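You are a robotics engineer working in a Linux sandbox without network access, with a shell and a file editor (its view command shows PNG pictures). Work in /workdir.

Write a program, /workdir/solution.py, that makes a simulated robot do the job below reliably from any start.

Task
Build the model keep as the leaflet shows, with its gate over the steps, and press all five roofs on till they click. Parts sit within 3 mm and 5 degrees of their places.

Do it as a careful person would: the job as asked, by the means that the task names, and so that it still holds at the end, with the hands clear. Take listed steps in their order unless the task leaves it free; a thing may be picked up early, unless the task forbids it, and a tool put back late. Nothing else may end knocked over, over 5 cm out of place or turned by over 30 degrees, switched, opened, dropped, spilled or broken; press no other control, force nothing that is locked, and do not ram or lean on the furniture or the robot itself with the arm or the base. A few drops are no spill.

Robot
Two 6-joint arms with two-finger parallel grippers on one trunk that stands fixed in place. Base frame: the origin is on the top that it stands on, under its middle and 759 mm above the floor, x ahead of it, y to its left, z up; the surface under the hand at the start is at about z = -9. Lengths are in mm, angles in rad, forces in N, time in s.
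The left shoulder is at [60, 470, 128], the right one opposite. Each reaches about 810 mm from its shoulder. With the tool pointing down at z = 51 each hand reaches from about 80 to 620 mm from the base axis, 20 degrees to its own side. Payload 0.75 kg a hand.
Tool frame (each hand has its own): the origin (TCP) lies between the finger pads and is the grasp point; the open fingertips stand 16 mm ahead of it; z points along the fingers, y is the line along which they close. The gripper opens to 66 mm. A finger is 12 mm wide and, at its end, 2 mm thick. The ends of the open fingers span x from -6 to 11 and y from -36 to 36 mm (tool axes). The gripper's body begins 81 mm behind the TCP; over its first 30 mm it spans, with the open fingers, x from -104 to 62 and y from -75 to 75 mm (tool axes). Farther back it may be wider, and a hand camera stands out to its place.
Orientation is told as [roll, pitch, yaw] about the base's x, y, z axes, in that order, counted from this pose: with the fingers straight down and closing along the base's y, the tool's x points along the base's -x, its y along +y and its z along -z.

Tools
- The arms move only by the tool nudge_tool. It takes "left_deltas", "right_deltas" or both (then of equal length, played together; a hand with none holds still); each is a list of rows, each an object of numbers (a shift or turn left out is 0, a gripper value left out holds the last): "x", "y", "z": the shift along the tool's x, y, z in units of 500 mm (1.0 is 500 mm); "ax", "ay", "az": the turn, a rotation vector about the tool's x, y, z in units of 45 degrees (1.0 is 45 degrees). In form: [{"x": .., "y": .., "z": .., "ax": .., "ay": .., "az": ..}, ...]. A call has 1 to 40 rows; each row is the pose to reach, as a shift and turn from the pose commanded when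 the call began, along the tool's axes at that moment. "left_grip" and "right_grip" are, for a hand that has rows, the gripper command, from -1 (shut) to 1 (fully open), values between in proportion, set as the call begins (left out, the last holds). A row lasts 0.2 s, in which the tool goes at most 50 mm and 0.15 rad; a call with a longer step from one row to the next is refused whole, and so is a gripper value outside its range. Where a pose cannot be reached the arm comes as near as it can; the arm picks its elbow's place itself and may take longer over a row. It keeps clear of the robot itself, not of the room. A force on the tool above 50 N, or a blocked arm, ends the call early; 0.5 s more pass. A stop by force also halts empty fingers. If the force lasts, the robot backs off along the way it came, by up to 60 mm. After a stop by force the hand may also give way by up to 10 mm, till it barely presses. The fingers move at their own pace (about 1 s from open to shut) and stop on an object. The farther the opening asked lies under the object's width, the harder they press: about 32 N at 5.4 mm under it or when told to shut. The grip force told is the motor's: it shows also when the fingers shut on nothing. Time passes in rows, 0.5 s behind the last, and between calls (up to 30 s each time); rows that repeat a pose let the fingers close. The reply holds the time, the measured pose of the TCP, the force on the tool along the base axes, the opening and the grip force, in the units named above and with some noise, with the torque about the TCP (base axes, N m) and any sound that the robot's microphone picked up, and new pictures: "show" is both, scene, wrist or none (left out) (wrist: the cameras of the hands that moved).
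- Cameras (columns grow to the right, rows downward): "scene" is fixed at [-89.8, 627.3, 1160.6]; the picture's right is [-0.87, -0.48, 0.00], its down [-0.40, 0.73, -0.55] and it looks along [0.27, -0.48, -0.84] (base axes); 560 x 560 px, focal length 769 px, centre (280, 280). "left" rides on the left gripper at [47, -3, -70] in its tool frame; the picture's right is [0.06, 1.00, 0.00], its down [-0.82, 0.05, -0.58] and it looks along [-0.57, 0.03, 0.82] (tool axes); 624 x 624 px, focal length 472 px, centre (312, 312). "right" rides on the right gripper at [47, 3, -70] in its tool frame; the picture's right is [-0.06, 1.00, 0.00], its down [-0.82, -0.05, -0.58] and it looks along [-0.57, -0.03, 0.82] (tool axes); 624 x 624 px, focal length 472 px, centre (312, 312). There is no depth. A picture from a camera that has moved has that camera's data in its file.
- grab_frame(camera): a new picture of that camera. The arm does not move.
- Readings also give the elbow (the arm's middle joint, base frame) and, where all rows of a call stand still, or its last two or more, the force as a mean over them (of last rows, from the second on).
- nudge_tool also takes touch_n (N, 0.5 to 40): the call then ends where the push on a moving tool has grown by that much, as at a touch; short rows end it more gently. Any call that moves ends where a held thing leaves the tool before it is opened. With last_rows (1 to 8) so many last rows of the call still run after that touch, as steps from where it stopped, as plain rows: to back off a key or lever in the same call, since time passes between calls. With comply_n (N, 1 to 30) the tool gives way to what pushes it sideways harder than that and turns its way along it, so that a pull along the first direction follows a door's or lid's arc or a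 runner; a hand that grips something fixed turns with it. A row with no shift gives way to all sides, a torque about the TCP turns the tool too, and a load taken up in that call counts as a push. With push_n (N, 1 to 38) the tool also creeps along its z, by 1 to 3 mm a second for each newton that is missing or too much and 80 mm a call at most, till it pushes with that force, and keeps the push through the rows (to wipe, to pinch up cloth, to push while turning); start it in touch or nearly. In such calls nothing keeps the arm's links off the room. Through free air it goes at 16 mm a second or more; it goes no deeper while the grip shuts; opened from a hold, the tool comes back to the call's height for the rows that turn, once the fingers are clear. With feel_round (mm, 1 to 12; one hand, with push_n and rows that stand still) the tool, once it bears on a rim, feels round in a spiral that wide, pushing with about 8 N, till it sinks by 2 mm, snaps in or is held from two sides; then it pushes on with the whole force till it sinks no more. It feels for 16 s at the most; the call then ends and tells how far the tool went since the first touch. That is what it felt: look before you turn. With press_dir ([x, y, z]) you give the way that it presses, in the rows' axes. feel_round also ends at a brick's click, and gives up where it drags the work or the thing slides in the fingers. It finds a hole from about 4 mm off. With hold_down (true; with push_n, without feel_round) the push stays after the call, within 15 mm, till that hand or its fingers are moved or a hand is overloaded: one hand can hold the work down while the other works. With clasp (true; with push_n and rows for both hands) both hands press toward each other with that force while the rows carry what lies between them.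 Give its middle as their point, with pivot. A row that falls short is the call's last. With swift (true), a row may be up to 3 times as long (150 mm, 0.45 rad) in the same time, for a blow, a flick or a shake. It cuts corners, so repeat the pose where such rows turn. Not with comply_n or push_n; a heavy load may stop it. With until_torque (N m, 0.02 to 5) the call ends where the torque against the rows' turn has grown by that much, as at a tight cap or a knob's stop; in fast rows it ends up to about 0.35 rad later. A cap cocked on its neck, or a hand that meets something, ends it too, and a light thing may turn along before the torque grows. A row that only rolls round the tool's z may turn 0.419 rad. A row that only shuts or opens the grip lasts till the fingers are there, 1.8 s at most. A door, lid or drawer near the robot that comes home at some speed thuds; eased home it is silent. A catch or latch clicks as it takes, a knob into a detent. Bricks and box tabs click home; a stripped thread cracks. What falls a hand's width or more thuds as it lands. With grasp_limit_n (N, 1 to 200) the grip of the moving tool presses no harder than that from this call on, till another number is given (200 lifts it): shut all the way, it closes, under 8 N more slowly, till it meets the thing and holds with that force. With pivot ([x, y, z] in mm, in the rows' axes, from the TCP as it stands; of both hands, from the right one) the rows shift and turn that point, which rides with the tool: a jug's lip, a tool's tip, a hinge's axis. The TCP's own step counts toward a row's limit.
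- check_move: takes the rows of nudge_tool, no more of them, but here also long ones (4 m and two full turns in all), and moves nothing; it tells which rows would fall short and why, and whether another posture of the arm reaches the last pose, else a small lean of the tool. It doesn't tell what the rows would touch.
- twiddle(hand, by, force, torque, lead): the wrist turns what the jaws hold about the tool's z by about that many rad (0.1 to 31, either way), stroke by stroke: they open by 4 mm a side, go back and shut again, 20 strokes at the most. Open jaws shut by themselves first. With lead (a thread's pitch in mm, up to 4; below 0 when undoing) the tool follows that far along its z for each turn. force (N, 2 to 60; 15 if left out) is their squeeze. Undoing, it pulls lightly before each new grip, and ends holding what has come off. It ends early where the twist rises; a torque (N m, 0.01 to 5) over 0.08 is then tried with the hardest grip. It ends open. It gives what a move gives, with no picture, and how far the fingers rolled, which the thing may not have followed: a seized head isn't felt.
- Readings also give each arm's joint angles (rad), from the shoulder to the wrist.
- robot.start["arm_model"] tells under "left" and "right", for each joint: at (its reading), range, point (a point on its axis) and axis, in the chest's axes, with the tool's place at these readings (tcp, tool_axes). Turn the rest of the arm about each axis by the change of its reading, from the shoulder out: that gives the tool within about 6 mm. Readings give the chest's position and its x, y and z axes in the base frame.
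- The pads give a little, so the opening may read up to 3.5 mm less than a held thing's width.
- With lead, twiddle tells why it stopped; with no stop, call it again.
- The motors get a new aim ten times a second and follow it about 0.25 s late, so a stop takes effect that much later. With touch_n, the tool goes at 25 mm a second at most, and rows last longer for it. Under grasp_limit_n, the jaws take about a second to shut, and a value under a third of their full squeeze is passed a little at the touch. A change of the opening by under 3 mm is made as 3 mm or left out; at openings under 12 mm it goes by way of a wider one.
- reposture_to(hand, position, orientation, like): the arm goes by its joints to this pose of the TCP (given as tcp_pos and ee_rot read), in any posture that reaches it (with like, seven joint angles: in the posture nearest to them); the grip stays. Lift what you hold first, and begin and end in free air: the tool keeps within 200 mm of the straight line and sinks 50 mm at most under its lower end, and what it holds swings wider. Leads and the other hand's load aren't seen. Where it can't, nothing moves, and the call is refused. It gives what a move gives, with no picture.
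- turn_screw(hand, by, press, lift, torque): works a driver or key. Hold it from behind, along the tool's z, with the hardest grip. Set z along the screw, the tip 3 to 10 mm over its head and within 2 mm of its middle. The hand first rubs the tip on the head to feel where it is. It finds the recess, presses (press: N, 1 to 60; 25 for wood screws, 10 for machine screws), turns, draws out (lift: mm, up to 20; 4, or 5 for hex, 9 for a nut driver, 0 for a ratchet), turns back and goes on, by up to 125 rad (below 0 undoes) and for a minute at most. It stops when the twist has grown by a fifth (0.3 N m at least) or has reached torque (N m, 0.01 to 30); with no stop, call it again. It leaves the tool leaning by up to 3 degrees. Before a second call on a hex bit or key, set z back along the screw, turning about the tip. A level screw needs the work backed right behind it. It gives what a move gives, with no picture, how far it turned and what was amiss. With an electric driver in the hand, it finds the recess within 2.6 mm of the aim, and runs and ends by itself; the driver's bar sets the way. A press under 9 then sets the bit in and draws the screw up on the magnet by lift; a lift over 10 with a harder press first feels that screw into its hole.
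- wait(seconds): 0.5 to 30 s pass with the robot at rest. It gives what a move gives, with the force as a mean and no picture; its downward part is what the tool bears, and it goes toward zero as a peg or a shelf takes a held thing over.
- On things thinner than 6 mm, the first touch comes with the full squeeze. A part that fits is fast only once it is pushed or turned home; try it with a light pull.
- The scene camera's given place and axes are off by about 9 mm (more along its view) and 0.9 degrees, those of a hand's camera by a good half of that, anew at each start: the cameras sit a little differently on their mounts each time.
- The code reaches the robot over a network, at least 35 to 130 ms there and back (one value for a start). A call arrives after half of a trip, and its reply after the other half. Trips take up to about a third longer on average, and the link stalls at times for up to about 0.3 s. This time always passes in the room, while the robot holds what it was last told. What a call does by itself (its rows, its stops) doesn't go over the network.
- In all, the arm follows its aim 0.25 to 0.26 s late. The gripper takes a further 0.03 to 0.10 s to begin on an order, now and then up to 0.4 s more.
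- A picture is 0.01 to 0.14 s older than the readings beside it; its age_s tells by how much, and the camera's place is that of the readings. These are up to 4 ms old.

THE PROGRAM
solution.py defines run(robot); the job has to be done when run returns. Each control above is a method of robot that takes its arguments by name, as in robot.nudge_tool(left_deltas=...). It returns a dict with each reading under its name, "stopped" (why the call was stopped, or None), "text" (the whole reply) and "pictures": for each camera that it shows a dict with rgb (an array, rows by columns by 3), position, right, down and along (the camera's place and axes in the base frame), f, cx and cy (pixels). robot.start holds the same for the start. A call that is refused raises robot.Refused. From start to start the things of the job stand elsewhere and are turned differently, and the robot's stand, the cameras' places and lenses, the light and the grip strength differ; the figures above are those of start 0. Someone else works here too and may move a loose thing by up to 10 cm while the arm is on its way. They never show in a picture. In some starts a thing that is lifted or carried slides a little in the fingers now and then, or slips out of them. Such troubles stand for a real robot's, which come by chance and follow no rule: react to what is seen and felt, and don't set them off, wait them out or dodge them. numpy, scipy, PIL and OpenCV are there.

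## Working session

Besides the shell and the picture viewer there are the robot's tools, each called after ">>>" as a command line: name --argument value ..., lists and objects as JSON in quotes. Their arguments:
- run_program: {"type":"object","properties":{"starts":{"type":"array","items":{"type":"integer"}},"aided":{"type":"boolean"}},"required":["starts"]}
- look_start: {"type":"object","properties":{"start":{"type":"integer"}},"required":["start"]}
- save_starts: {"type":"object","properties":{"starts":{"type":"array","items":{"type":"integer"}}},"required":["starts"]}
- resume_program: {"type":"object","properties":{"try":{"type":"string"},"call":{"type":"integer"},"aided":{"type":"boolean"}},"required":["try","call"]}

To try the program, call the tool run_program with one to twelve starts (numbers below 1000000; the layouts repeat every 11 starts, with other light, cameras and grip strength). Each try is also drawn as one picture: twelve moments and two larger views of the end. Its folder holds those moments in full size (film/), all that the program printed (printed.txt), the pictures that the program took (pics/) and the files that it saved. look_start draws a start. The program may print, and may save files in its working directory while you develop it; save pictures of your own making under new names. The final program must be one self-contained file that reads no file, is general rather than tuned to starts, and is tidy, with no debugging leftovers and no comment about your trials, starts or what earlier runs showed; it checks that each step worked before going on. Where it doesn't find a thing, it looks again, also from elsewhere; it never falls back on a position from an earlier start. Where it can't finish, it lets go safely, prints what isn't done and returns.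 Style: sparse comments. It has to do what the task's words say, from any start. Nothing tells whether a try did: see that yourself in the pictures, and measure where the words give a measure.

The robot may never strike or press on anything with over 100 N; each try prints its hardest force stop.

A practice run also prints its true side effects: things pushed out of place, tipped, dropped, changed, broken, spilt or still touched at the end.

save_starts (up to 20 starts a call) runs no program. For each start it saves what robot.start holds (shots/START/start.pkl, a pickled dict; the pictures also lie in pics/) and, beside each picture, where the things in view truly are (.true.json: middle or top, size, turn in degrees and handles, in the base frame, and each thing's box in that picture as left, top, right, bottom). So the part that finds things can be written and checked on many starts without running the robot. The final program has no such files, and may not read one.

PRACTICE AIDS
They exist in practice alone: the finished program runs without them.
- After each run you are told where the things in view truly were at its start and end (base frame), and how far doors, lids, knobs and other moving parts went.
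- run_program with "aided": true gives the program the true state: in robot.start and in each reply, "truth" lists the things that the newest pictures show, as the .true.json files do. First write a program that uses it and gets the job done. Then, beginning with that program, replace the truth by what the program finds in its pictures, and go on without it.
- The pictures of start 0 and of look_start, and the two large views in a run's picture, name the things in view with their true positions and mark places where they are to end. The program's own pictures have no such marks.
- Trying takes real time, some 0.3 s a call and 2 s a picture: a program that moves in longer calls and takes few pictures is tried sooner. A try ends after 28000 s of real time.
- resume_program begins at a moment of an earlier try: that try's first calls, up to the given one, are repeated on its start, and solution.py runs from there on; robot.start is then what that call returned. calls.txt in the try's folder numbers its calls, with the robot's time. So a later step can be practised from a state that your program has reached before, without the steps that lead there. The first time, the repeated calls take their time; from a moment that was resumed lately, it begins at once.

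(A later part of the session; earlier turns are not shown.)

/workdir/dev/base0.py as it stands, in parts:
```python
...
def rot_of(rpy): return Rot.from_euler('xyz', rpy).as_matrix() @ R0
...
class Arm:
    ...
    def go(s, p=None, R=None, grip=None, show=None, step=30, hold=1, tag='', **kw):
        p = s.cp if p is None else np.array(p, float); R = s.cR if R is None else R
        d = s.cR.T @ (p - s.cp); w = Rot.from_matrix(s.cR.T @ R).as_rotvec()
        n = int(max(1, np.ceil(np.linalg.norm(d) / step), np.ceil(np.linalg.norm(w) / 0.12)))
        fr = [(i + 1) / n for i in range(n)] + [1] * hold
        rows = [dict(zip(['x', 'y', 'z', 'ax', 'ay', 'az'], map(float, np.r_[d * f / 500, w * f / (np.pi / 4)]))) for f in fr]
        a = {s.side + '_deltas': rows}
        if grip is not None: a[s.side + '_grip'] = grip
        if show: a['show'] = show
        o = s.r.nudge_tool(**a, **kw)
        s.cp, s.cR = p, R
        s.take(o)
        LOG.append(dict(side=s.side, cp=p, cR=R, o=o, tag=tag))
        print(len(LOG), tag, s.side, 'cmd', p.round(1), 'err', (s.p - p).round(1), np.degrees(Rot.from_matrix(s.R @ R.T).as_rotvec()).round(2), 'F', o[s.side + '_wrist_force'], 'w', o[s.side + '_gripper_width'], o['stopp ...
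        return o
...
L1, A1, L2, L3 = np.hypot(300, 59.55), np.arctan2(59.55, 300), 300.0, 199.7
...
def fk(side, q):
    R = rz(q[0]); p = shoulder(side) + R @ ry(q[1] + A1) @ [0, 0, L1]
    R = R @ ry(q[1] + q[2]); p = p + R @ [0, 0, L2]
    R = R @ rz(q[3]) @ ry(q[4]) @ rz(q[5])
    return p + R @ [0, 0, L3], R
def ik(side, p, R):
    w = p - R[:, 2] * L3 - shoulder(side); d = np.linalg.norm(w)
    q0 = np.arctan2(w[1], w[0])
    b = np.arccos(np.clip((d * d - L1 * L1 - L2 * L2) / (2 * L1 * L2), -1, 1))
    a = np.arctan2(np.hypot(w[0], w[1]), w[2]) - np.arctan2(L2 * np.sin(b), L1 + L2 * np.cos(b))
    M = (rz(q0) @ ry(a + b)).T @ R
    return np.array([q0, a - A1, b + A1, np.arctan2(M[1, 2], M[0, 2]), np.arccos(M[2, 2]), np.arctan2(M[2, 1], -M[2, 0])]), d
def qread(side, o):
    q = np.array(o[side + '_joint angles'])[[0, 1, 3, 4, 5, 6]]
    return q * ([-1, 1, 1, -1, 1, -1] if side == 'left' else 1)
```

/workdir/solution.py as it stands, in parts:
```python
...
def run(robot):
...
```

View /workdir/pics/a.png

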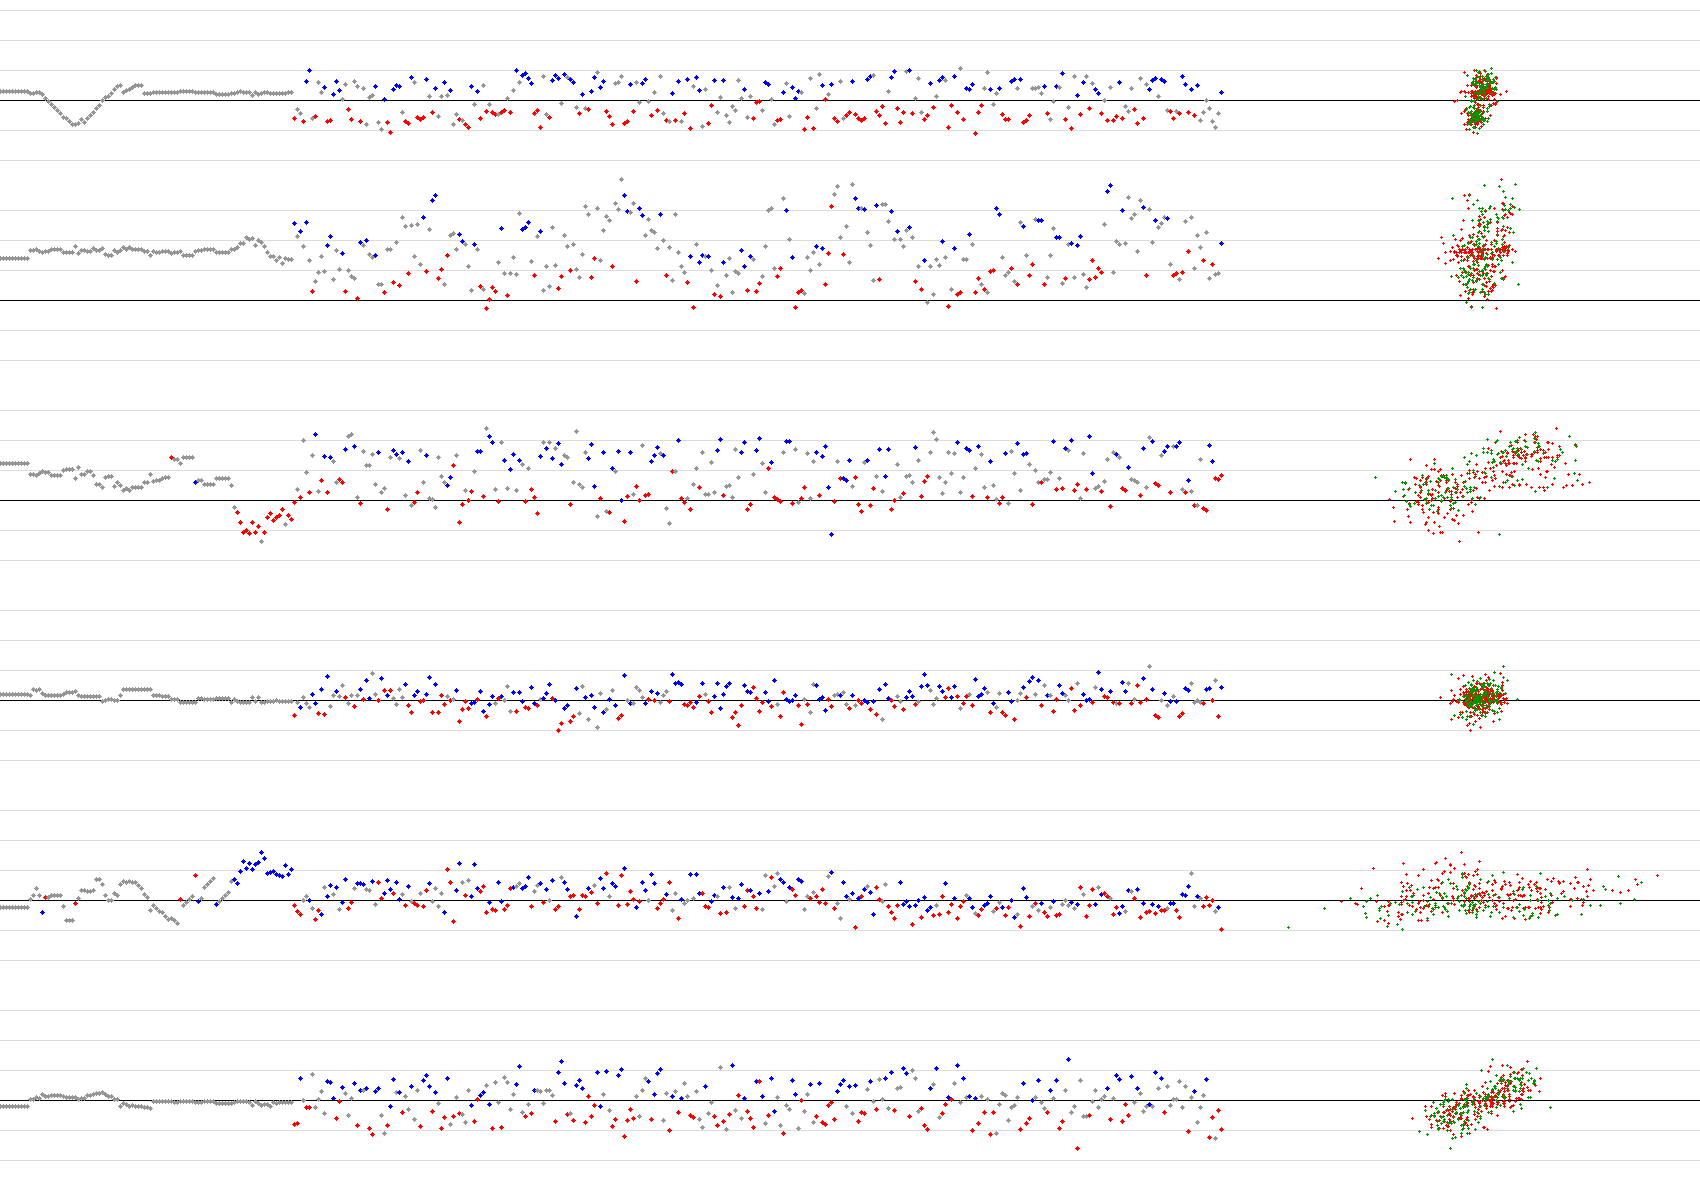

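```bash
cd /workdir; cat > /tmp/t.py <<'E'
import sys; sys.path.insert(0,'dev')
from base0 import *
np.set_printoptions(suppress=True,linewidth=200,precision=2)
DD=pickle.load(open(f'runs/005_start5/cal.pkl','rb'))
for sd in('left','right'):
    D=[d for d in DD if d['side']==sd]
    for nm,f in(('ee',lambda o:rot_of(o[sd+'_ee_rot'])),('q',lambda o:fk(sd,qread(sd,o))[1])):
        M=Rot.from_matrix([f(d['o']).T@np.array([d['cam'][k] for k in('right','down','along')]).T for d in D])
        print(sd,nm,(M*M.mean().inv()).as_rotvec().std(0)*1e3)
    print(np.std([np.array([d['cam'][k] for k in('right','down','along')])@(d['o'][sd+'_tcp_pos']-d['cam']['position']) for d in D],0))
L=pickle.load(open('runs/006_start5/log.pkl','rb'))
def jac(sd,q):
    p,R=fk(sd,q);J=[]
    for j in range(6):
        a,B=fk(sd,q+np.eye(6)[j]*1e-5);J.append(np.r_[(a-p)/1000,Rot.from_matrix(B@R.T).as_rotvec()]/1e-5)
    return np.array(J).T
for e in L:
    sd=e['side'];o=e['o']
    e['qc']=ik(sd,e['cp'],e['cR'])[0]; q=qread(sd,o); J=jac(sd,q)
    e['r']=o[sd+'_tcp_pos']-fk(sd,q)[0]
    e['q']=q+np.linalg.pinv(J[:3])@e['r']/1000
    e['tau']=J.T@np.r_[o[sd+'_wrist_force'],o[sd+'_ft_torque']]
for sd in('left','right'):
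    r=np.array([e['r'] for e in L if e['side']==sd]);print(r.mean(0),r.std(0))
print(np.std([e['o']['chest position'] for e in L],0))
for tag in('ramp4','down'):
    X=np.array([qread('left',e['o']) for e in L if e['tag']==tag])*1e3
    C=np.array([e['qc'] for e in L if e['tag']==tag])*1e3
    print(tag)
    for r in (X-(C if tag=='down' else C[0].round())).T: print(' '.join('%.0f'%v for v in r))
X=np.array([e['tau'] for e in L if e['tag']=='down'])
for r in X.T: print(' '.join('%.1f'%v for v in r))
print(C[0],C[-1])
E
python3 /tmp/t.py
```

```text
left ee [0.99 1.17 0.63]
left q [1.28 1.14 0.82]
[0.18 0.19 0.14]
right ee [0.64 1.09 0.59]
right q [0.77 1.33 0.92]
[0.19 0.19 0.14]
[0.1  0.02 0.04] [0.31 0.25 0.3 ]
[ 0.02  0.02 -0.03] [0.27 0.23 0.28]
[0. 0. 0.]
ramp4
5 5 1 1 1 1 1 1 1 1 1 1 1 1 1 1 1 1 1 1 1 1 1 1 1 1 1 1 1 1 1 1
17 17 17 17 17 17 17 17 17 17 17 17 17 17 17 17 17 17 17 17 17 17 17 17 17 17 17 17 17 17 17 17
4 4 4 4 4 4 4 4 6 6 6 11 11 11 11 11 11 11 11 4 4 4 4 4 4 4 4 4 4 4 4 4
3 3 3 3 3 2 2 2 2 2 2 -0 -0 -0 -0 -0 -0 -0 -0 -0 -0 -0 -0 -0 -0 -0 -0 -0 -0 -0 -0 -0
6 6 4 4 4 4 6 6 4 4 4 8 8 8 17 17 17 17 17 22 13 13 15 15 15 15 6 6 6 6 6 6
-2 -2 -2 -2 -2 -2 -2 -2 -2 -2 -2 -2 -2 -2 -2 -2 -2 -2 -2 -2 -2 -2 -2 -2 -2 -2 -2 -2 -2 -2 -2 -2
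down
1 1 1 1 1 1 1 1 1 1 1 1 1 1 1 1 1 1 1 1
18 19 20 20 20 21 19 18 18 18 17 16 16 15 14 14 13 14 13 16
-4 -7 -8 -12 -10 -11 -7 -13 -7 -13 -10 -8 -8 -7 -7 -6 -5 -8 -6 -8
-0 -0 -0 -0 -0 -0 -0 -0 -0 -0 -0 -0 -0 -0 -0 -0 -0 -0 -0 -0
8 9 10 14 10 12 9 14 12 16 13 10 11 12 10 9 10 11 10 12
-2 -2 -2 -2 -2 -2 -2 -2 -2 -2 -2 -2 -2 -2 -2 -2 -2 -2 -2 -2
0.2 0.1 -0.0 -0.6 0.4 -0.1 0.1 0.2 0.1 0.2 -0.1 -0.1 -0.1 0.1 -0.0 0.3 -0.3 0.2 0.5 0.1
-0.7 -0.9 -1.2 -0.0 -1.3 -0.8 -0.6 -0.7 -0.6 -0.4 -0.7 -1.2 -0.6 -0.7 -1.0 -0.4 -1.2 -1.4 -0.5 -0.9
-0.8 -0.9 -1.1 -0.0 -1.0 -0.9 -0.9 -0.8 -0.8 -0.4 -0.8 -1.0 -0.7 -0.5 -0.7 -0.3 -0.8 -1.1 -0.5 -0.5
0.1 0.1 0.0 -0.2 0.2 -0.0 0.1 0.1 0.0 0.1 0.0 -0.0 -0.1 0.1 0.0 0.1 -0.1 0.1 0.2 0.1
-0.4 -0.4 -0.4 -0.0 -0.3 -0.4 -0.6 -0.3 -0.4 -0.2 -0.3 -0.4 -0.3 -0.0 -0.1 -0.1 -0.1 -0.3 -0.2 -0.0
-0.0 0.0 -0.0 0.0 0.0 -0.0 -0.0 0.0 -0.0 -0.0 0.0 0.0 0.0 0.0 0.0 0.0 0.0 0.0 0.0 -0.0
[-1183.27   653.71   861.17     0.    1626.71  -136.07] [-1183.27   663.41  1034.39     0.    1443.79  -136.07]
```

```bash
cd /workdir; cat > /tmp/t.py <<'E'
import sys; sys.path.insert(0,'dev')
from base0 import *
np.set_printoptions(suppress=True,linewidth=200,precision=2)
def jac(sd,q):
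    p,R=fk(sd,q);J=[]
    for j in range(6):
        a,B=fk(sd,q+np.eye(6)[j]*1e-5);J.append(np.r_[(a-p)/1000,Rot.from_matrix(B@R.T).as_rotvec()]/1e-5)
    return np.array(J).T
for run in('006_start5','005_start3','005_start4'):
  L=pickle.load(open(f'runs/{run}/log.pkl','rb'))
  Q=[];E_=[];D=[];T=[]
  for a,e in zip(L,L[1:]):
    sd=e['side'];o=e['o'];q=qread(sd,o)
    Q.append(q);E_.append(q-ik(sd,e['cp'],e['cR'])[0]);D.append(q-qread(sd,a['o']));T.append(jac(sd,q).T@np.r_[o[sd+'_wrist_force'],o[sd+'_ft_torque']])
  Q,E_,D,T=map(np.array,(Q,E_,D,T));E_*=1e3
  s1,s2=np.sin(Q[:,1]+A1),np.sin(Q[:,1]+Q[:,2]); s3=s2*np.cos(Q[:,4])+np.cos(Q[:,1]+Q[:,2])*np.sin(Q[:,4])*np.cos(Q[:,3]); one=s1*0+1
  RES=np.full(Q.shape,np.nan)
  for j in range(6):
    m=abs(D[:,j])>.0025; sg=-np.sign(D[:,j])
    X={1:np.c_[s1,s2,s3,sg,sg*s1],2:np.c_[s2,s3,sg],3:np.c_[one,np.sin(Q[:,3]),sg],4:np.c_[one,s3,sg]}.get(j,np.c_[one,sg])
    c=np.linalg.lstsq(X[m],E_[m,j],rcond=None)[0]; r=E_[:,j]-X@c; RES[m,j]=r[m]
    c2=np.linalg.lstsq(X[m],T[m,j],rcond=None)[0]
    print(run,j,m.sum(),c,'res %.2f'%r[m].std(),'| tau',c2,'%.2f'%(T[:,j]-X@c2)[m].std())
  m=~np.isnan(RES).any(1)
  if run[2]=='6':
    print(np.corrcoef(RES[m].T)); print(np.std([jac('left',q)@r for q,r in zip(Q[m],RES[m])],0))
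E
python3 /tmp/t.py
```

```text
006_start5 0 219 [-0.16  5.56] res 2.25 | tau [0.   0.13] 0.20
006_start5 1 175 [19.91 10.42  2.61  7.95  3.92] res 3.64 | tau [ 0.17  0.09  0.2   0.13 -0.03] 0.44
006_start5 2 230 [7.57 1.65 7.32] res 5.03 | tau [ 0.08 -0.21  0.91] 0.49
006_start5 3 264 [  0.78 -11.28   1.98] res 2.59 | tau [ 0.01 -0.06  0.02] 0.12
006_start5 4 298 [1.75 5.83 1.93] res 4.20 | tau [-0.05 -0.04 -0.02] 0.61
006_start5 5 221 [-0.42  5.29] res 3.69 | tau [0.   0.04] 0.03
[[ 1.   -0.28 -0.01 -0.59  0.01  0.43]
 [-0.28  1.   -0.48  0.16  0.14 -0.02]
 [-0.01 -0.48  1.    0.17 -0.57 -0.15]
 [-0.59  0.16  0.17  1.   -0.25 -0.39]
 [ 0.01  0.14 -0.57 -0.25  1.    0.15]
 [ 0.43 -0.02 -0.15 -0.39  0.15  1.  ]]
[0.73 0.93 1.64 3.61 3.37 3.18]
005_start3 0 85 [-0.09  4.35] res 1.42 | tau [-0.04  0.14] 0.29
005_start3 1 73 [18.08  9.03  8.44  8.22  6.28] res 2.14 | tau [ 0.51  0.07 -0.38 -0.05 -0.12] 0.45
005_start3 2 78 [ 11.38 -11.73   6.4 ] res 4.24 | tau [ 0.13 -1.44  1.25] 0.65
005_start3 3 109 [ 0.09 -8.04  2.16] res 2.26 | tau [-0.03 -0.    0.05] 0.11
005_start3 4 112 [-0.44 15.    1.49] res 3.46 | tau [ 0.01 -2.03 -0.38] 0.76
005_start3 5 98 [0.02 5.65] res 2.88 | tau [0.   0.05] 0.03
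005_start4 0 84 [-0.18  4.28] res 1.86 | tau [0.02 0.11] 0.29
005_start4 1 72 [14.04 11.18  7.38  4.64 11.12] res 2.98 | tau [ 1.   -0.28 -0.51  0.36 -0.66] 0.46
005_start4 2 80 [11.07 -1.95  7.84] res 5.01 | tau [ 0.17 -1.51  1.13] 0.67
005_start4 3 109 [ 0.18 -7.84  2.2 ] res 2.47 | tau [-0.01  0.19  0.04] 0.12
005_start4 4 110 [ 0.7  -1.01  2.12] res 3.85 | tau [ 0.   -2.25 -0.37] 0.67
005_start4 5 100 [0.16 4.86] res 3.57 | tau [0.   0.04] 0.02
```

```bash
mkdir -p /workdir/src; cd /workdir; cat > src/a_head.py <<'E'
"""Builds the model keep with two arms.

The arms calibrate themselves on the keep's base. Every part is found, and measured in the
hand, by fitting the edges of its solid model to the hand cameras' pictures. Model sizes are
in kit units (a base 180 wide); the kit's scale is measured at each start.
"""
import itertools

import cv2
import numpy as np
from scipy.optimize import least_squares
from scipy.spatial import ConvexHull
from scipy.spatial.transform import Rotation

DEG = np.pi / 180
QUARTER = np.pi / 2
UP = np.array([0.0, 0.0, 1.0])


class Trouble(Exception):
    """A step did not work out."""


# ---------------------------------------------------------------- poses

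def shift(x=0.0, y=0.0, z=0.0):
    T = np.eye(4)
    T[:3, 3] = x, y, z
    return T


def turn(axis, angle):
    T = np.eye(4)
    i, j = (axis + 1) % 3, (axis + 2) % 3
    T[i, i] = T[j, j] = np.cos(angle)
    T[j, i] = np.sin(angle)
    T[i, j] = -T[j, i]
    return T


def turn_x(angle):
    return turn(0, angle)


def turn_y(angle):
    return turn(1, angle)


def turn_z(angle):
    return turn(2, angle)


def twist(v):
    """The pose given by a rotation vector and a shift."""
    T = shift(*v[3:])
    T[:3, :3] = cv2.Rodrigues(np.array(v[:3], float))[0]
    return T


def untwist(T):
    return np.r_[Rotation.from_matrix(T[:3, :3]).as_rotvec(), T[:3, 3]]


def inv(T):
    U = np.eye(4)
    U[:3, :3] = T[:3, :3].T
    U[:3, 3] = -T[:3, 3] @ T[:3, :3]
    return U


def carry(T, points):
    return np.asarray(points, float) @ T[:3, :3].T + T[:3, 3]


def unit(v):
    return v / (np.linalg.norm(v, axis=-1, keepdims=True) + 1e-12)


def yaw_of(T):
    return np.arctan2(T[1, 0] - T[0, 1], T[0, 0] + T[1, 1])


def wrap(angle, period=2 * np.pi):
    return (angle + period / 2) % period - period / 2


def spread(tilt=0.0, yaw=0.0, side=0.0, height=0.0):
    """How unsure a pose is, from degrees and millimetres along its own axes."""
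    return np.r_[np.broadcast_to(tilt, 2) * DEG, yaw * DEG, np.broadcast_to(side, 2), height]


E
cat > src/b_shape.py <<'E'
# ---------------------------------------------------------------- solid models

STEP, GROOVE = 0, 1


class Shape:
    """Convex solids, and the edges by which a camera recognises them."""

    def __init__(self, pitch=2.5):
        self.pitch = pitch
        self.frame = np.eye(4)
        self.marks = np.zeros((0, 10))  # point, tangent, brighter side (or zeros), kind
        self.hulls, self.planes, self.rounds = [], [], []

    def sides(self, count=4):
        """Repeats what is added in the loop round the upright axis."""
        outer = self.frame
        for k in range(count):
            self.frame = outer @ turn_z(2 * np.pi * k / count)
            yield k
        self.frame = outer

    def mirrored(self, *axes):
        outer = self.frame
        for signs in itertools.product((1, -1), repeat=len(axes)):
            flip = np.ones(4)
            flip[list(axes)] = signs
            self.frame = outer @ np.diag(flip)
            yield signs
        self.frame = outer

    def mark(self, points, tangents, bright, kind):
        R = self.frame[:3, :3]
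        rows = np.zeros((len(points), 10))
        rows[:, :3] = carry(self.frame, points)
        rows[:, 3:6] = unit(tangents) @ R.T
        rows[:, 6:9] = np.asarray(bright, float) @ R.T
        rows[:, 9] = kind
        self.marks = np.vstack([self.marks, rows])

    def edge(self, a, b, bright=(0, 0, 0), kind=STEP, pitch=None):
        a, b = np.array(a, float), np.array(b, float)
        count = max(1, round(np.linalg.norm(b - a) / (pitch or self.pitch)))
        at = (np.arange(count) + 0.6) / (count + 0.2)
        self.mark(a + at[:, None] * (b - a), b - a, bright, kind)

    def ring(self, radius, z, bright=0):
        count = max(12, round(2 * np.pi * radius / self.pitch))
        a = np.arange(count) * 2 * np.pi / count
        out = np.c_[np.cos(a), np.sin(a), 0 * a]
        self.mark(out * radius + UP * z, np.cross(UP, out), out * bright, STEP)

    def solid(self, points):
        points = carry(self.frame, points)
        self.hulls.append(points)
        self.planes.append(np.unique(ConvexHull(points).equations.round(5), axis=0))

    def box(self, xs, ys, zs):
        self.solid(list(itertools.product(xs, ys, zs)))

    def square(self, half, zs):
        self.box((-half, half), (-half, half), zs)

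    def round(self, r0, z0, r1, z1):
        a = np.arange(16) * np.pi / 8
        self.solid([(r * np.cos(t), r * np.sin(t), z) for r, z in ((r0, z0), (r1, z1)) for t in a])
        self.rounds.append((r0, z0, r1, z1))

    def marks_from(self, eye):
        """The fixed edges, with the outlines of the round pieces as seen from the eye."""
        outline = Shape(self.pitch)
        for r0, z0, r1, z1 in self.rounds:
            cosine = (r0 + (r1 - r0) * (eye[2] - z0) / (z1 - z0)) / (np.hypot(*eye[:2]) + 1e-9)
            if abs(cosine) < 0.9:
                for sign in (1, -1):
                    t = np.arctan2(eye[1], eye[0]) + sign * np.arccos(cosine)
                    out = np.array([np.cos(t), np.sin(t), 0])
                    outline.edge(out * r0 + UP * z0, out * r1 + UP * z1)
        return np.vstack([self.marks, outline.marks])

    def blocks(self, eye, points, margin):
        """Which lines of sight from the eye to the points pass through a solid."""
        hidden = np.zeros(len(points), bool)
        corners = np.vstack(self.hulls)
        bounds = np.c_[np.vstack([np.eye(3), -np.eye(3)]), np.r_[-corners.max(0), corners.min(0)]]
        near = np.flatnonzero(pierces(bounds, eye, points, margin))
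        if len(near):
            for planes in self.planes:
                hidden[near] |= pierces(planes, eye, points[near], margin)
        return hidden


def pierces(planes, eye, points, margin):
    start = planes[:, :3] @ eye + planes[:, 3] - margin
    slope = (points - eye) @ planes[:, :3].T + 1e-12
    at = -start / slope
    enter = np.where(slope < 0, at, 0).max(1)
    leave = np.where(slope > 0, at, 1).min(1)
    return enter < leave


class Body:
    """A frame that rides on a parent frame, with or without a shape."""

    def __init__(self, name, shape=None, local=None, parent=None, scale=1.0):
        self.name, self.shape, self.parent, self.scale = name, shape, parent, scale
        self.local = np.eye(4) if local is None else local

    @property
    def pose(self):
        return self.local if self.parent is None else self.parent.pose @ self.local

    @property
    def at(self):
        return self.pose[:3, 3]

    def chain(self):
        return [self] + (self.parent.chain() if self.parent else [])

    def put(self, pose, parent=None):
        self.parent = parent
        self.local = pose if parent is None else inv(parent.pose) @ pose

    def inside(self, points):
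        return carry(inv(self.pose), points) / self.scale

    def outside(self, points):
        return carry(self.pose, np.asarray(points, float) * self.scale)


E
cat > src/d_vision.py <<'E'
# ---------------------------------------------------------------- vision

PEAKS = 4
EDGE_NOISE = 1.4  # px; neighbouring samples of one edge err together


class View:
    """One picture, with the hand, camera and fingers as they stood."""

    def __init__(self, picture, wrist, mount, fingers):
        self.rgb = picture['rgb']
        self.image = cv2.GaussianBlur(self.rgb.astype(np.float32), (0, 0), 0.7)
        self.focal = picture['f']
        self.centre = np.array([picture['cx'], picture['cy']]) - 0.5
        self.wrist, self.fingers = wrist, fingers
        self.camera = Body('camera', None, mount, wrist)

    def project(self, points):
        c = self.camera.inside(points)
        return c[..., :2] / np.maximum(c[..., 2:], 1.0) * self.focal + self.centre

    def sample(self, pixels, image=None):
        pixels = pixels.astype(np.float32)
        return cv2.remap(self.image if image is None else image, pixels[..., 0], pixels[..., 1],
                         cv2.INTER_LINEAR, borderMode=cv2.BORDER_REPLICATE)

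    def within(self, pixels, border=5):
        return ((pixels > border) & (pixels < 2 * self.centre - border)).all(-1)

    def sees(self, points, others, owner=None):
        eye = self.camera.at
        seen = self.within(self.project(points)) & (self.camera.inside(points)[:, 2] > 25)
        for other in ([] if owner in self.fingers else self.fingers) + list(others):
            margin = 1.0 if other in self.fingers else -0.12
            seen[seen] = ~other.shape.blocks(other.inside(eye), other.inside(points[seen]), margin)
        return seen

    def marks(self, body, others):
        """The body's visible edge samples, in its own units."""
        marks = body.shape.marks_from(body.inside(self.camera.at))
        others = list(others) + ([] if body in others or body in self.fingers else [body])
        return marks[self.sees(body.outside(marks[:, :3]), others, body)]


class Trace:
    """A body's edge samples in a view, and the picture's edges found beside each."""

    def __init__(self, view, body, others):
        self.view, self.body = view, body
        marks = view.marks(body, others)
        R, eye = body.pose[:3, :3], view.camera.at
        points = body.outside(marks[:, :3])
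        clear = np.linalg.norm(np.cross(marks[:, 3:6] @ R.T, unit(points - eye)), axis=1) > 0.15
        self.marks, self.points = marks[clear], points[clear]
        self.pixels = view.project(self.points)
        self.tangent = unit(view.project(self.points + 0.05 * self.marks[:, 3:6] @ R.T) - self.pixels)
        self.normal = self.tangent[:, ::-1] * [1, -1]
        self.pull = np.stack([((view.project(self.points + 0.01 * axis) - self.pixels) * self.normal).sum(1) * 100
                              for axis in np.eye(3)], 1)  # px along the normal per mm
        facing = (unit(self.pull) * (self.marks[:, 6:9] @ R.T)).sum(1)
        self.polarity = np.sign(facing) * (np.abs(facing) > 0.15)

    def jacobian(self, free):
        columns = []
        for node, sigma in free.items():
            sign = (node in self.body.chain()) - (node in self.view.camera.chain())
            R = node.pose[:3, :3]
            columns.append(np.c_[np.cross(self.points - node.at, self.pull) @ R, self.pull @ R] * sigma * sign)
        return np.hstack(columns)

    def probe(self, reach):
        """Offsets (px) and strengths (0 to 1) of the best edges within reach of each sample."""
        steps = np.arange(-reach - 3, reach + 4.0)
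        line = self.pixels[:, None] + steps[:, None] * self.normal[:, None]
        strips = np.array([self.view.sample(line + k * self.tangent[:, None]) for k in (-3, -1.5, 0, 1.5, 3)])
        profile = strips.mean(0)
        slopes = (strips[:, :, 3:-1] - strips[:, :, 1:-3]) / 2
        slope = slopes.mean(0)
        size = np.sqrt((slope ** 2).mean(2))
        steady = size ** 2 / ((slopes ** 2).mean((0, 3)) + 1e-6)
        wrong = self.polarity[:, None] * slope[..., 1:].mean(2) < -0.3 * size
        grey = profile.mean(2)
        groove = (self.marks[:, 9] == GROOVE)[:, None]
        size = np.where(groove, (grey[:, 4:] + grey[:, :-4]) / 2 - grey[:, 2:-2], size)
        before, here, after = size[:, :-2], size[:, 1:-1], size[:, 2:]
        floor = 0.8 + 0.012 * grey[:, 3:-3]
        strength = here ** 2 / (here ** 2 + floor ** 2) * (0.75 + 0.25 * here / (np.abs(here) + 10))
        strength *= np.where(groove, 1, np.clip(1.6 * steady - 0.4, 0, 1) * np.where(wrong, 0.25, 1))[:, 1:-1]
        strength *= (here > before) & (here >= after) & (here > 0)
        offset = steps[3:-3] + 0.5 * (before - after) / np.minimum(before - 2 * here + after, -1e-6)
        best = np.argsort(-strength, axis=1)[:, :PEAKS + reach // 6]
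        self.strength = np.take_along_axis(strength, best, 1)
        self.offset = np.clip(np.take_along_axis(offset, best, 1), -reach - 1, reach + 1)

    def support(self):
        slack = 0.9 + 0.12 * np.linalg.norm(self.pull, axis=1, keepdims=True)
        return (np.minimum(1, 2 * self.strength) * (np.abs(self.offset) < slack)).max(1)


def align(J, offset, strength, prior, starts, widths):
    """The change of the free poses (in sigmas) that lays most samples on edges, and its information."""
    x = starts
    for width in widths:
        miss = offset - (x @ J.T)[..., None]
        vote = strength / (1 + (miss / width) ** 2) ** 2
        pick = vote.argmax(2)[..., None]
        vote = np.take_along_axis(vote, pick, 2)[..., 0]
        miss = np.take_along_axis(miss, pick, 2)[..., 0]
        weight = vote / max(EDGE_NOISE, width) ** 2
        information = (J.T * weight[:, None]) @ J + np.eye(len(prior))
        x = x + np.linalg.solve(information, ((weight * miss) @ J + prior - x)[..., None])[..., 0]
    best = np.argmax(0.35 * vote.sum(1) - 0.5 * ((x - prior) ** 2).sum(1))
    return x[best], information[best]


class Fit:
    """Moves the free frames, each within its spread, till the bodies' edges lie on the pictures'."""

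    def __init__(self, views, bodies, free, others=(), tries=24):
        self.free = free
        origin = {node: node.local for node in free}
        total = np.zeros(6 * len(free))
        self.information = np.eye(len(total))
        others = [b for b in dict.fromkeys(list(others) + list(bodies)) if b.name != 'finger']
        random = np.random.default_rng(0)
        for stage in range(4):
            self.traces = [Trace(view, body, others) for view in views for body in bodies
                           if body.name != 'finger' or body in view.fingers]
            self.traces = [t for t in self.traces if len(t.points)]
            if not self.traces:
                break
            J = np.vstack([t.jacobian(free) for t in self.traces])
            doubt = np.percentile(np.linalg.norm(J, axis=1), 80)
            reach = int(np.clip(3 * doubt, 4, (40, 8, 4, 4)[stage]))
            for t in self.traces:
                t.probe(reach)
            if stage == 3:
                break
            offset = np.vstack([t.offset for t in self.traces])
            strength = np.vstack([t.strength for t in self.traces])
            starts, widths = np.zeros((1, len(total))), [2, 1.5, 1.2, 1.2]
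            if stage < 2:
                some = slice(None, None, 1 + len(J) // 700)
                draws = random.normal(size=(25 * tries, len(total))) * min(1.1, reach / (2.5 * doubt + 1e-9))
                draws *= random.uniform(0.3, 1.2, (len(draws), 1))
                miss = (offset[some] - (draws @ J[some].T)[..., None]).astype(np.float32) / (1.5 + reach / 8)
                score = (strength[some] / (1 + miss ** 2)).max(2).sum(1)
                starts = np.vstack([starts, draws[np.argsort(-score)[:tries]]])
                widths = np.geomspace(2 + reach / 4, 1.5, 10)
            change, self.information = align(J, offset, strength, -total, starts, widths)
            total += change
            for k, (node, sigma) in enumerate(free.items()):
                node.local = node.local @ twist(change[6 * k:6 * k + 6] * sigma)
        self.origin = origin

    def undo(self):
        for node, local in self.origin.items():
            node.local = local

    def count(self, *bodies):
        return sum(len(t.points) for t in self.traces if t.body in bodies)

    def match(self, *bodies):
        """The share of the bodies' visible edge samples that lie on an edge of the picture."""
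        found = sum(t.support().sum() for t in self.traces if t.body in bodies)
        return found / max(self.count(*bodies), 12)

    def covariance(self, node):
        k = 6 * list(self.free).index(node)
        return np.linalg.inv(self.information)[k:k + 6, k:k + 6] * np.outer(self.free[node], self.free[node])


class Plan:
    """A view laid flat on level planes, in which the level edges of a model are sought."""

    CELL, BINS = 1.25, 24

    def __init__(self, view, centre, radius, blind=()):
        self.view = view
        self.half = int(radius / self.CELL)
        steps = np.arange(-self.half, self.half + 1) * self.CELL
        self.grid = np.stack(np.meshgrid(centre[0] + steps, centre[1] + steps, 0.0, indexing='ij'), -1)[:, :, 0]
        self.open = np.ones(view.rgb.shape[:2], np.float32)
        for body in view.fingers + list(blind):
            for hull in body.shape.hulls:
                outline = cv2.convexHull(view.project(body.outside(hull)).astype(np.int32))
                cv2.fillConvexPoly(self.open, outline, 0)
        self.open = cv2.erode(self.open, np.ones((9, 9)), borderValue=0)
        self.levels, self.maps = {}, {}

    def level(self, z):
        if z not in self.levels:
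            pixels = self.view.project(self.grid + UP * z)
            zoom = np.linalg.norm(pixels[self.half, self.half] - pixels[self.half + 1, self.half + 1])
            flat = self.view.sample(pixels, cv2.GaussianBlur(self.view.image, (0, 0), np.clip(zoom / 4, 0.3, 2)))
            flat = np.log(flat + 25)
            gx, gy = cv2.Sobel(flat, -1, 0, 1) / 8, cv2.Sobel(flat, -1, 1, 0) / 8
            self.levels[z] = ((gx * gx).mean(2), (gx * gy).mean(2), (gy * gy).mean(2),
                              gx[..., 1:].mean(2), gy[..., 1:].mean(2), self.view.sample(pixels, self.open) > 0.5)
        return self.levels[z]

    def response(self, z, direction, signed):
        key = z, direction if signed else direction % (self.BINS // 2), signed
        if key not in self.maps:
            xx, xy, yy, gx, gy, seen = self.level(z)
            c, s = (float(f(direction * 2 * np.pi / self.BINS)) for f in (np.cos, np.sin))
            power = np.maximum(c * c * xx + 2 * c * s * xy + s * s * yy, 0)
            size = np.sqrt(power)
            value = size / (size + 0.025) * (power / (xx + yy + 1e-9)) ** 3
            if signed:
                value *= c * gx + s * gy > -0.3 * size
            value = 0.5 * (value + cv2.dilate(value, np.ones((3, 3))))
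            self.maps[key] = (100 * np.where(seen, value, 0.3)).astype(np.uint8)
        return self.maps[key]


def search(views, body, riders, radius, yaws, count=4, blind=()):
    """The likeliest poses of a body, with what rides on it, slid and turned on its support."""
    start, bodies = body.pose, [body] + list(riders)
    size = max(np.hypot(*(b.outside(b.shape.marks[:, :3]) - body.at)[:, :2].T).max() for b in bodies)
    plans = [Plan(view, body.at, radius + size + 4, blind) for view in views]
    half = int(radius / Plan.CELL)
    scores = np.zeros((len(yaws), 2 * half + 1, 2 * half + 1), np.float32)
    poses = [shift(*body.at) @ turn_z(yaw) @ shift(*-body.at) @ start for yaw in yaws]
    for score, pose in zip(scores, poses):
        body.put(pose, body.parent)
        used = 0
        for plan, part in itertools.product(plans, bodies):
            marks, R = part.shape.marks, part.pose[:3, :3]
            marks = marks[(np.abs(marks[:, 3:6] @ R[2]) < 0.1) & (marks[:, 9] == STEP)]
            marks = marks[::1 + len(marks) * len(bodies) // 900]
            for other in bodies:
                eye = other.inside(plan.view.camera.at)
                marks = marks[~other.shape.blocks(eye, other.inside(part.outside(marks[:, :3])), -0.12)]
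            points, normal = part.outside(marks[:, :3]), np.cross(marks[:, 3:6] @ R.T, UP)
            facing = (normal * (marks[:, 6:9] @ R.T)).sum(1)
            angle = np.arctan2(normal[:, 1], normal[:, 0]) + np.pi * (facing < 0)
            bins = np.round(angle / (2 * np.pi) * Plan.BINS).astype(int) % Plan.BINS
            cells = np.round((points - body.at)[:, :2] / Plan.CELL).astype(int) + plan.half - half
            for (i, j), z, direction, sign in zip(cells, np.round(points[:, 2] / 1.5) * 1.5, bins, facing):
                score += plan.response(z, direction, abs(sign) > 0.5)[i:i + 2 * half + 1, j:j + 2 * half + 1]
            used += len(cells)
        score /= 100 * max(used, 1)
    body.put(start, body.parent)
    best, found = scores.max(0), []
    for _ in range(count):
        i, j = np.unravel_index(best.argmax(), best.shape)
        found.append((best[i, j], shift((i - half) * Plan.CELL, (j - half) * Plan.CELL) @ poses[scores[:, i, j].argmax()]))
        cv2.circle(best, (int(j), int(i)), 6, 0, -1)
    return found


E
cat > /tmp/t.py <<'E'
import sys; sys.path.insert(0,'dev')
from base0 import *
import cv2
ims=[]
for run,sd in(('005_start5','right'),('005_start3','right')):
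  L=pickle.load(open(f'runs/{run}/log.pkl','rb'))
  V=[e for e in L if e['side']==sd and e['tag']=='finger']
  for k in(4,2):
    im=V[k]['o']['pictures'][sd]['rgb'][180:380,130:530]
    ims.append(cv2.resize((255*(im/255.)**.7).astype('u1'),None,fx=2,fy=2,interpolation=cv2.INTER_CUBIC))
cv2.imwrite('pics/a.png',np.vstack([np.hstack(ims[:2]),np.hstack(ims[2:])])[...,::-1])
E
python3 /tmp/t.py
```

```text
(no output)
```

View /workdir/pics/a.png

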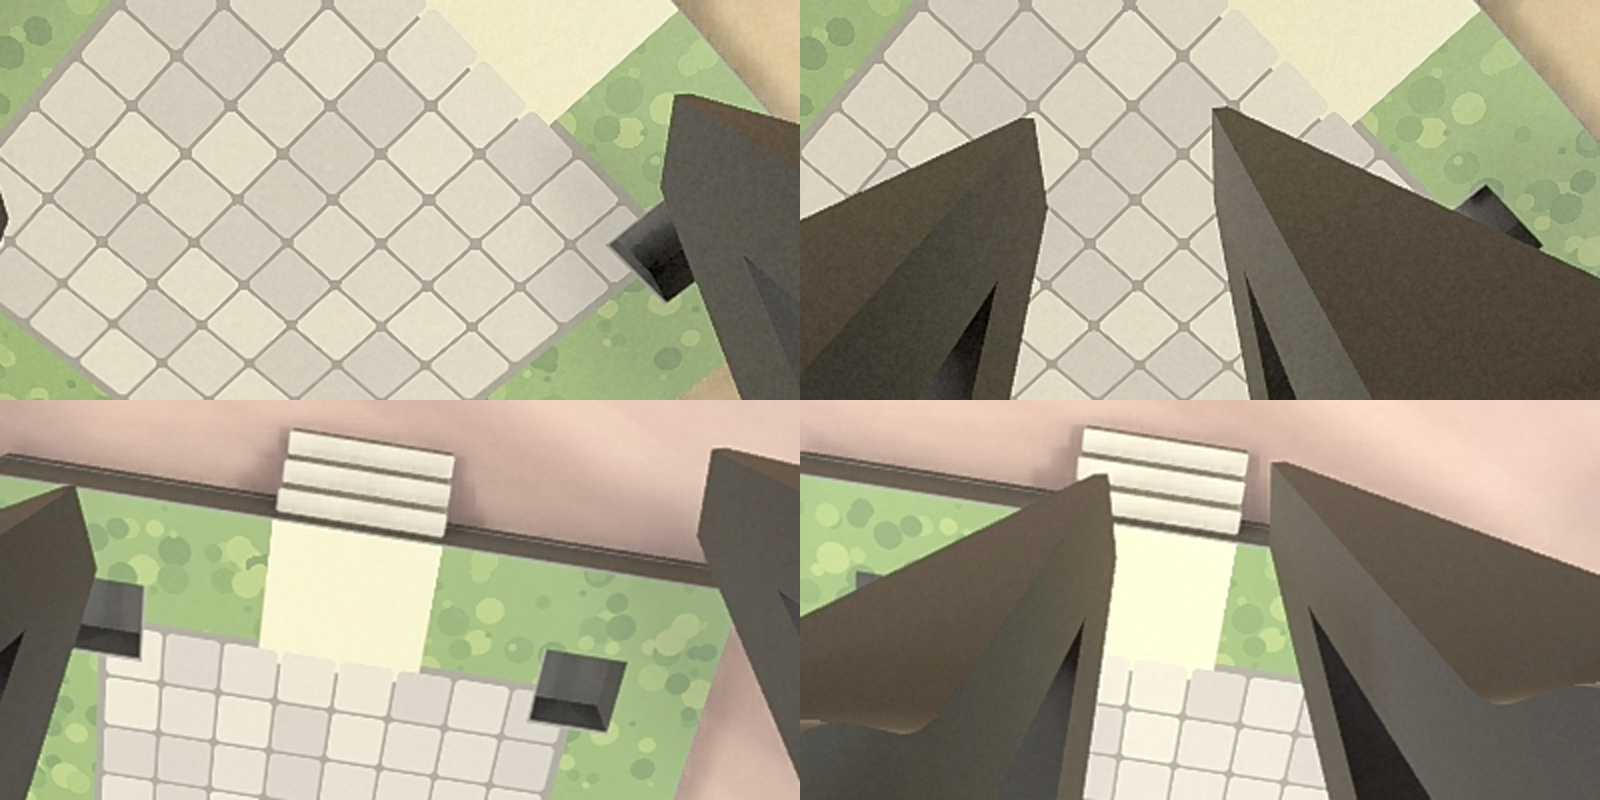

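```bash
cd /workdir; cat > dev/tools.py <<'E'
import sys, glob, pickle, os
os.environ.setdefault('OMP_NUM_THREADS','1'); os.environ.setdefault('OPENBLAS_NUM_THREADS','1')
for _f in sorted(glob.glob('/workdir/src/*.py')): exec(compile(open(_f).read(),_f,'exec'))
from scipy.spatial import cKDTree
import scipy.sparse as sp
np.set_printoptions(suppress=True,linewidth=200,precision=2)
def draw(view,traces,box=None,zoom=1,flip=True):
    x0,y0,x1,y1=box or (0,0,624,624)
    M=np.array([[zoom,0,-x0*zoom+(zoom-1)/2],[0,zoom,-y0*zoom+(zoom-1)/2]],float)
    im=cv2.warpAffine(np.ascontiguousarray(view.rgb[...,::-1]),M,(int(round((x1-x0)*zoom)),int(round((y1-y0)*zoom))),flags=cv2.INTER_CUBIC)
    for t in traces:
        if t.view is not view or not len(t.points): continue
        if not hasattr(t,'offset'): t.probe(4)
        for p,s in zip(t.pixels,t.support()):
            q=(M@[p[0],p[1],1])*16
            cv2.circle(im,(int(q[0]),int(q[1])),18,(0,255,0) if s>.5 else (255,0,255),-1,cv2.LINE_AA,4)
    return np.ascontiguousarray(im[::-1,::-1]) if flip else im
def crop(view,traces,size=600,pad=15,show=True):
    P=np.vstack([t.pixels for t in traces if t.view is view]); c=(P.min(0)+P.max(0))/2; h=(P.max(0)-P.min(0)).max()/2+pad
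    return draw(view,traces if show else [],(c[0]-h,c[1]-h,c[0]+h,c[1]+h),size/(2*h))
def mont(ims,cols=3,out='/workdir/pics/a.png'):
    ims=list(ims)
    while len(ims)%cols: ims.append(ims[0]*0)
    cv2.imwrite(out,np.vstack([np.hstack(ims[i:i+cols]) for i in range(0,len(ims),cols)]))
def fit_params(make,par,psig,pairs,free,others,reaches=(8,6,4,3,3,3),quiet=False):
    """make(par)->{name:shape}; pairs: (view, body)"""
    par=dict(par); p0=dict(par); keys=[k for k in par if psig.get(k,psig.get('*',0))>0]
    sig=np.array([psig.get(k,psig.get('*')) for k in keys]); nodes=list(free); total=np.zeros(len(keys)+6*len(nodes))
    for reach in reaches:
        S=make(par); SP=[make({**par,k:par[k]+1e-4}) for k in keys]
        for b in {b for v,b in pairs}|set(others):
            if b.name in S: b.shape=S[b.name]
        JJ=[];TT=[]
        for v,b in pairs:
            t=Trace(v,b,others)
            if not len(t.points): continue
            t.probe(reach); J=np.zeros((len(t.points),len(total)),'f4')
            if b.name in S:
                eye=b.inside(v.camera.at); m0=b.shape.marks_from(eye); idx=cKDTree(m0[:,:6]).query(t.marks[:,:6])[1]
                for k in range(len(keys)):
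                    m1=SP[k][b.name].marks_from(eye)
                    if len(m1)==len(m0): J[:,k]=(((m1-m0)[idx,:3]@b.pose[:3,:3].T)*b.scale*t.pull).sum(1)/1e-4*sig[k]
            for n in set(b.chain()+v.camera.chain())&set(nodes):
                k=len(keys)+6*nodes.index(n); J[:,k:k+6]=t.jacobian({n:free[n]})
            JJ.append(sp.csr_matrix(J));TT.append(t)
        J=sp.vstack(JJ).tocsr().astype(float); off=np.vstack([t.offset for t in TT]); st=np.vstack([t.strength for t in TT]); x=total*0; i=np.arange(len(off))
        for w in np.geomspace(max(reach/2,1.2),1.0,8):
            miss=off-(J@x)[:,None]; vote=st/(1+(miss/w)**2)**2; k=vote.argmax(1); wt=vote[i,k]/max(w,1.4)**2
            H=(J.T@sp.diags(wt)@J).toarray()+np.eye(len(x)); x=x+np.linalg.solve(H,J.T@(wt*miss[i,k])-total-x)
        total+=x
        for k,n in enumerate(keys): par[n]+=x[k]*sig[k]
        for k,n in enumerate(nodes): n.local=n.local@twist(x[len(keys)+6*k:][:6]*free[n])
    sd=np.sqrt(np.diag(np.linalg.inv(H)))[:len(keys)]*sig
    if not quiet: print(' '.join(f'{k}={par[k]:.2f}({e:.2f})' for k,e in zip(keys,sd)),'| n',len(off),'match %.2f'%np.mean(np.concatenate([t.support() for t in TT])),'mad %.2f'%np.median(abs(miss[i,vote.argmax(1)])))
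    return par,TT
E
cat > /tmp/t.py <<'E'
import sys; sys.path.insert(0,'dev')
from tools import *
import base0
def make(p):
    s=Shape(1.5)
    A=np.array([p['ax'],p['ay'],p['az']]);B=np.array([p['bx'],p['by'],p['bz']]);C=B+[0,p['cy'],0]
    s.edge(A,B,(0,-1,0),pitch=.8); s.edge(A,A+[p['dx'],p['dy'],-50],(0,-1,0)); s.edge(C,C+[p['ex'],p['ey'],-40],(1,0,0))
    s.box((0,1),(0,1),(900,901))
    return {'finger':s}
def mir(s):
    t=Shape(); t.marks=s.marks*[1,-1,1,1,-1,1,1,-1,1,1]; t.hulls,t.planes=s.hulls,s.planes; return t
def make2(p):
    s=make(p)['finger']; return {'f1':s,'f-1':mir(s)}
par=dict(ax=-6,ay=0,az=16,bx=6,by=0,bz=16,cy=1.5,dx=-14,dy=2,ex=14,ey=20)
S=make2(par);pairs=[];free={};G=[]
for run in('005_start5','005_start3','005_start4','004_start2','004_start0'):
  L=pickle.load(open(f'runs/{run}/log.pkl','rb'))
  for sd in('left','right'):
    V=[e for e in L if e['side']==sd and e['o'].get('pictures')]
    M=[]
    for e in V:
        p=e['o']['pictures'][sd];T=shift(*e['o'][sd+'_tcp_pos']);T[:3,:3]=base0.rot_of(e['o'][sd+'_ee_rot']);C=shift(*p['position']);C[:3,:3]=np.array([p['right'],p['down'],p['along']]).T
        M.append(untwist(inv(T)@C))
    M=twist(np.mean(M,0)); tool=Body('tool'); mnt=Body('mnt',None,shift(*M[:3,3]),tool); free[mnt]=spread(.5,.5,4,4); G.append((run,sd,mnt,M))
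    for e in V:
        w=e['o'][sd+'_gripper_width']
        if e['tag']=='finger' and w>5:
            F=[Body(f'f{k}',S[f'f{k}'],shift(0,k*w/2,0),tool) for k in(1,-1)]
            v=View(e['o']['pictures'][sd],mnt,inv(mnt.local)@M,F); pairs+=[(v,f) for f in F]
  del L,V
for v,f in pairs[::2]:
    v.full=v.image; v.image=cv2.GaussianBlur(np.repeat((cv2.medianBlur(v.rgb.max(2),9)>115)[...,None],3,2).astype('f4')*200,(0,0),1)
par,TT=fit_params(make2,par,{'*':0,'dx':10,'dy':10,'ex':10,'ey':10},pairs,free,[],(60,60,40,30,20,10))
for v,f in pairs[::2]: v.image=v.full
par,TT=fit_params(make2,par,{'*':3,'dx':10,'dy':10,'ex':10,'ey':10},pairs,free,[],(10,6,4,3,3))
for run,sd,mnt,M in G: print(run,sd,untwist(shift(*-M[:3,3])@mnt.local)*[1e3,1e3,1e3,1,1,1],M[:3,3])
mont([draw(v,TT) for v,f in pairs[10:16:2]])
E
python3 /tmp/t.py
```

```text
dx=-15.61(0.19) dy=5.04(0.04) ex=7.64(0.14) ey=18.59(0.20) | n 6046 match 0.77 mad 0.56
ax=-4.24(1.10) ay=-0.13(0.02) az=15.93(1.10) bx=5.61(1.10) by=-0.04(0.05) bz=16.15(1.10) cy=1.65(0.23) dx=-18.17(0.21) dy=5.14(0.06) ex=7.92(0.18) ey=18.07(0.34) | n 5904 match 0.98 mad 0.18
005_start5 left [-9.35 -3.21 -1.19  0.2   4.67  3.32] [ 47.42  -3.03 -70.92]
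005_start5 right [ 9.42  8.44  1.03 -3.61  4.29  4.17] [ 48.03   2.69 -69.78]
005_start3 left [ -6.13  -2.21 -18.44  -5.85   0.5   -1.89] [ 47.46  -3.02 -70.94]
005_start3 right [ 8.25 -9.79  4.14 -1.71 -1.99 -5.3 ] [ 48.07   2.63 -69.78]
005_start4 left [-2.53  5.07 -4.34  4.65 -2.68 -2.52] [ 47.47  -3.02 -70.92]
005_start4 right [ 7.06 -9.33 -0.83 -1.76 -0.04 -6.3 ] [ 48.     2.65 -69.81]
004_start2 left [-0.47 -9.85 -5.39 -2.23  1.8  -0.82] [ 47.5   -3.03 -70.95]
004_start2 right [ 0.95 -0.55  2.96 -7.27  1.51  1.74] [ 47.98   2.69 -69.73]
004_start0 left [-12.71  -0.39   0.3   -5.31   0.14   6.77] [ 47.44  -3.03 -70.91]
004_start0 right [ -2.51  -0.7  -10.71   8.39   0.61  -6.3 ] [ 47.97   2.65 -69.81]
```

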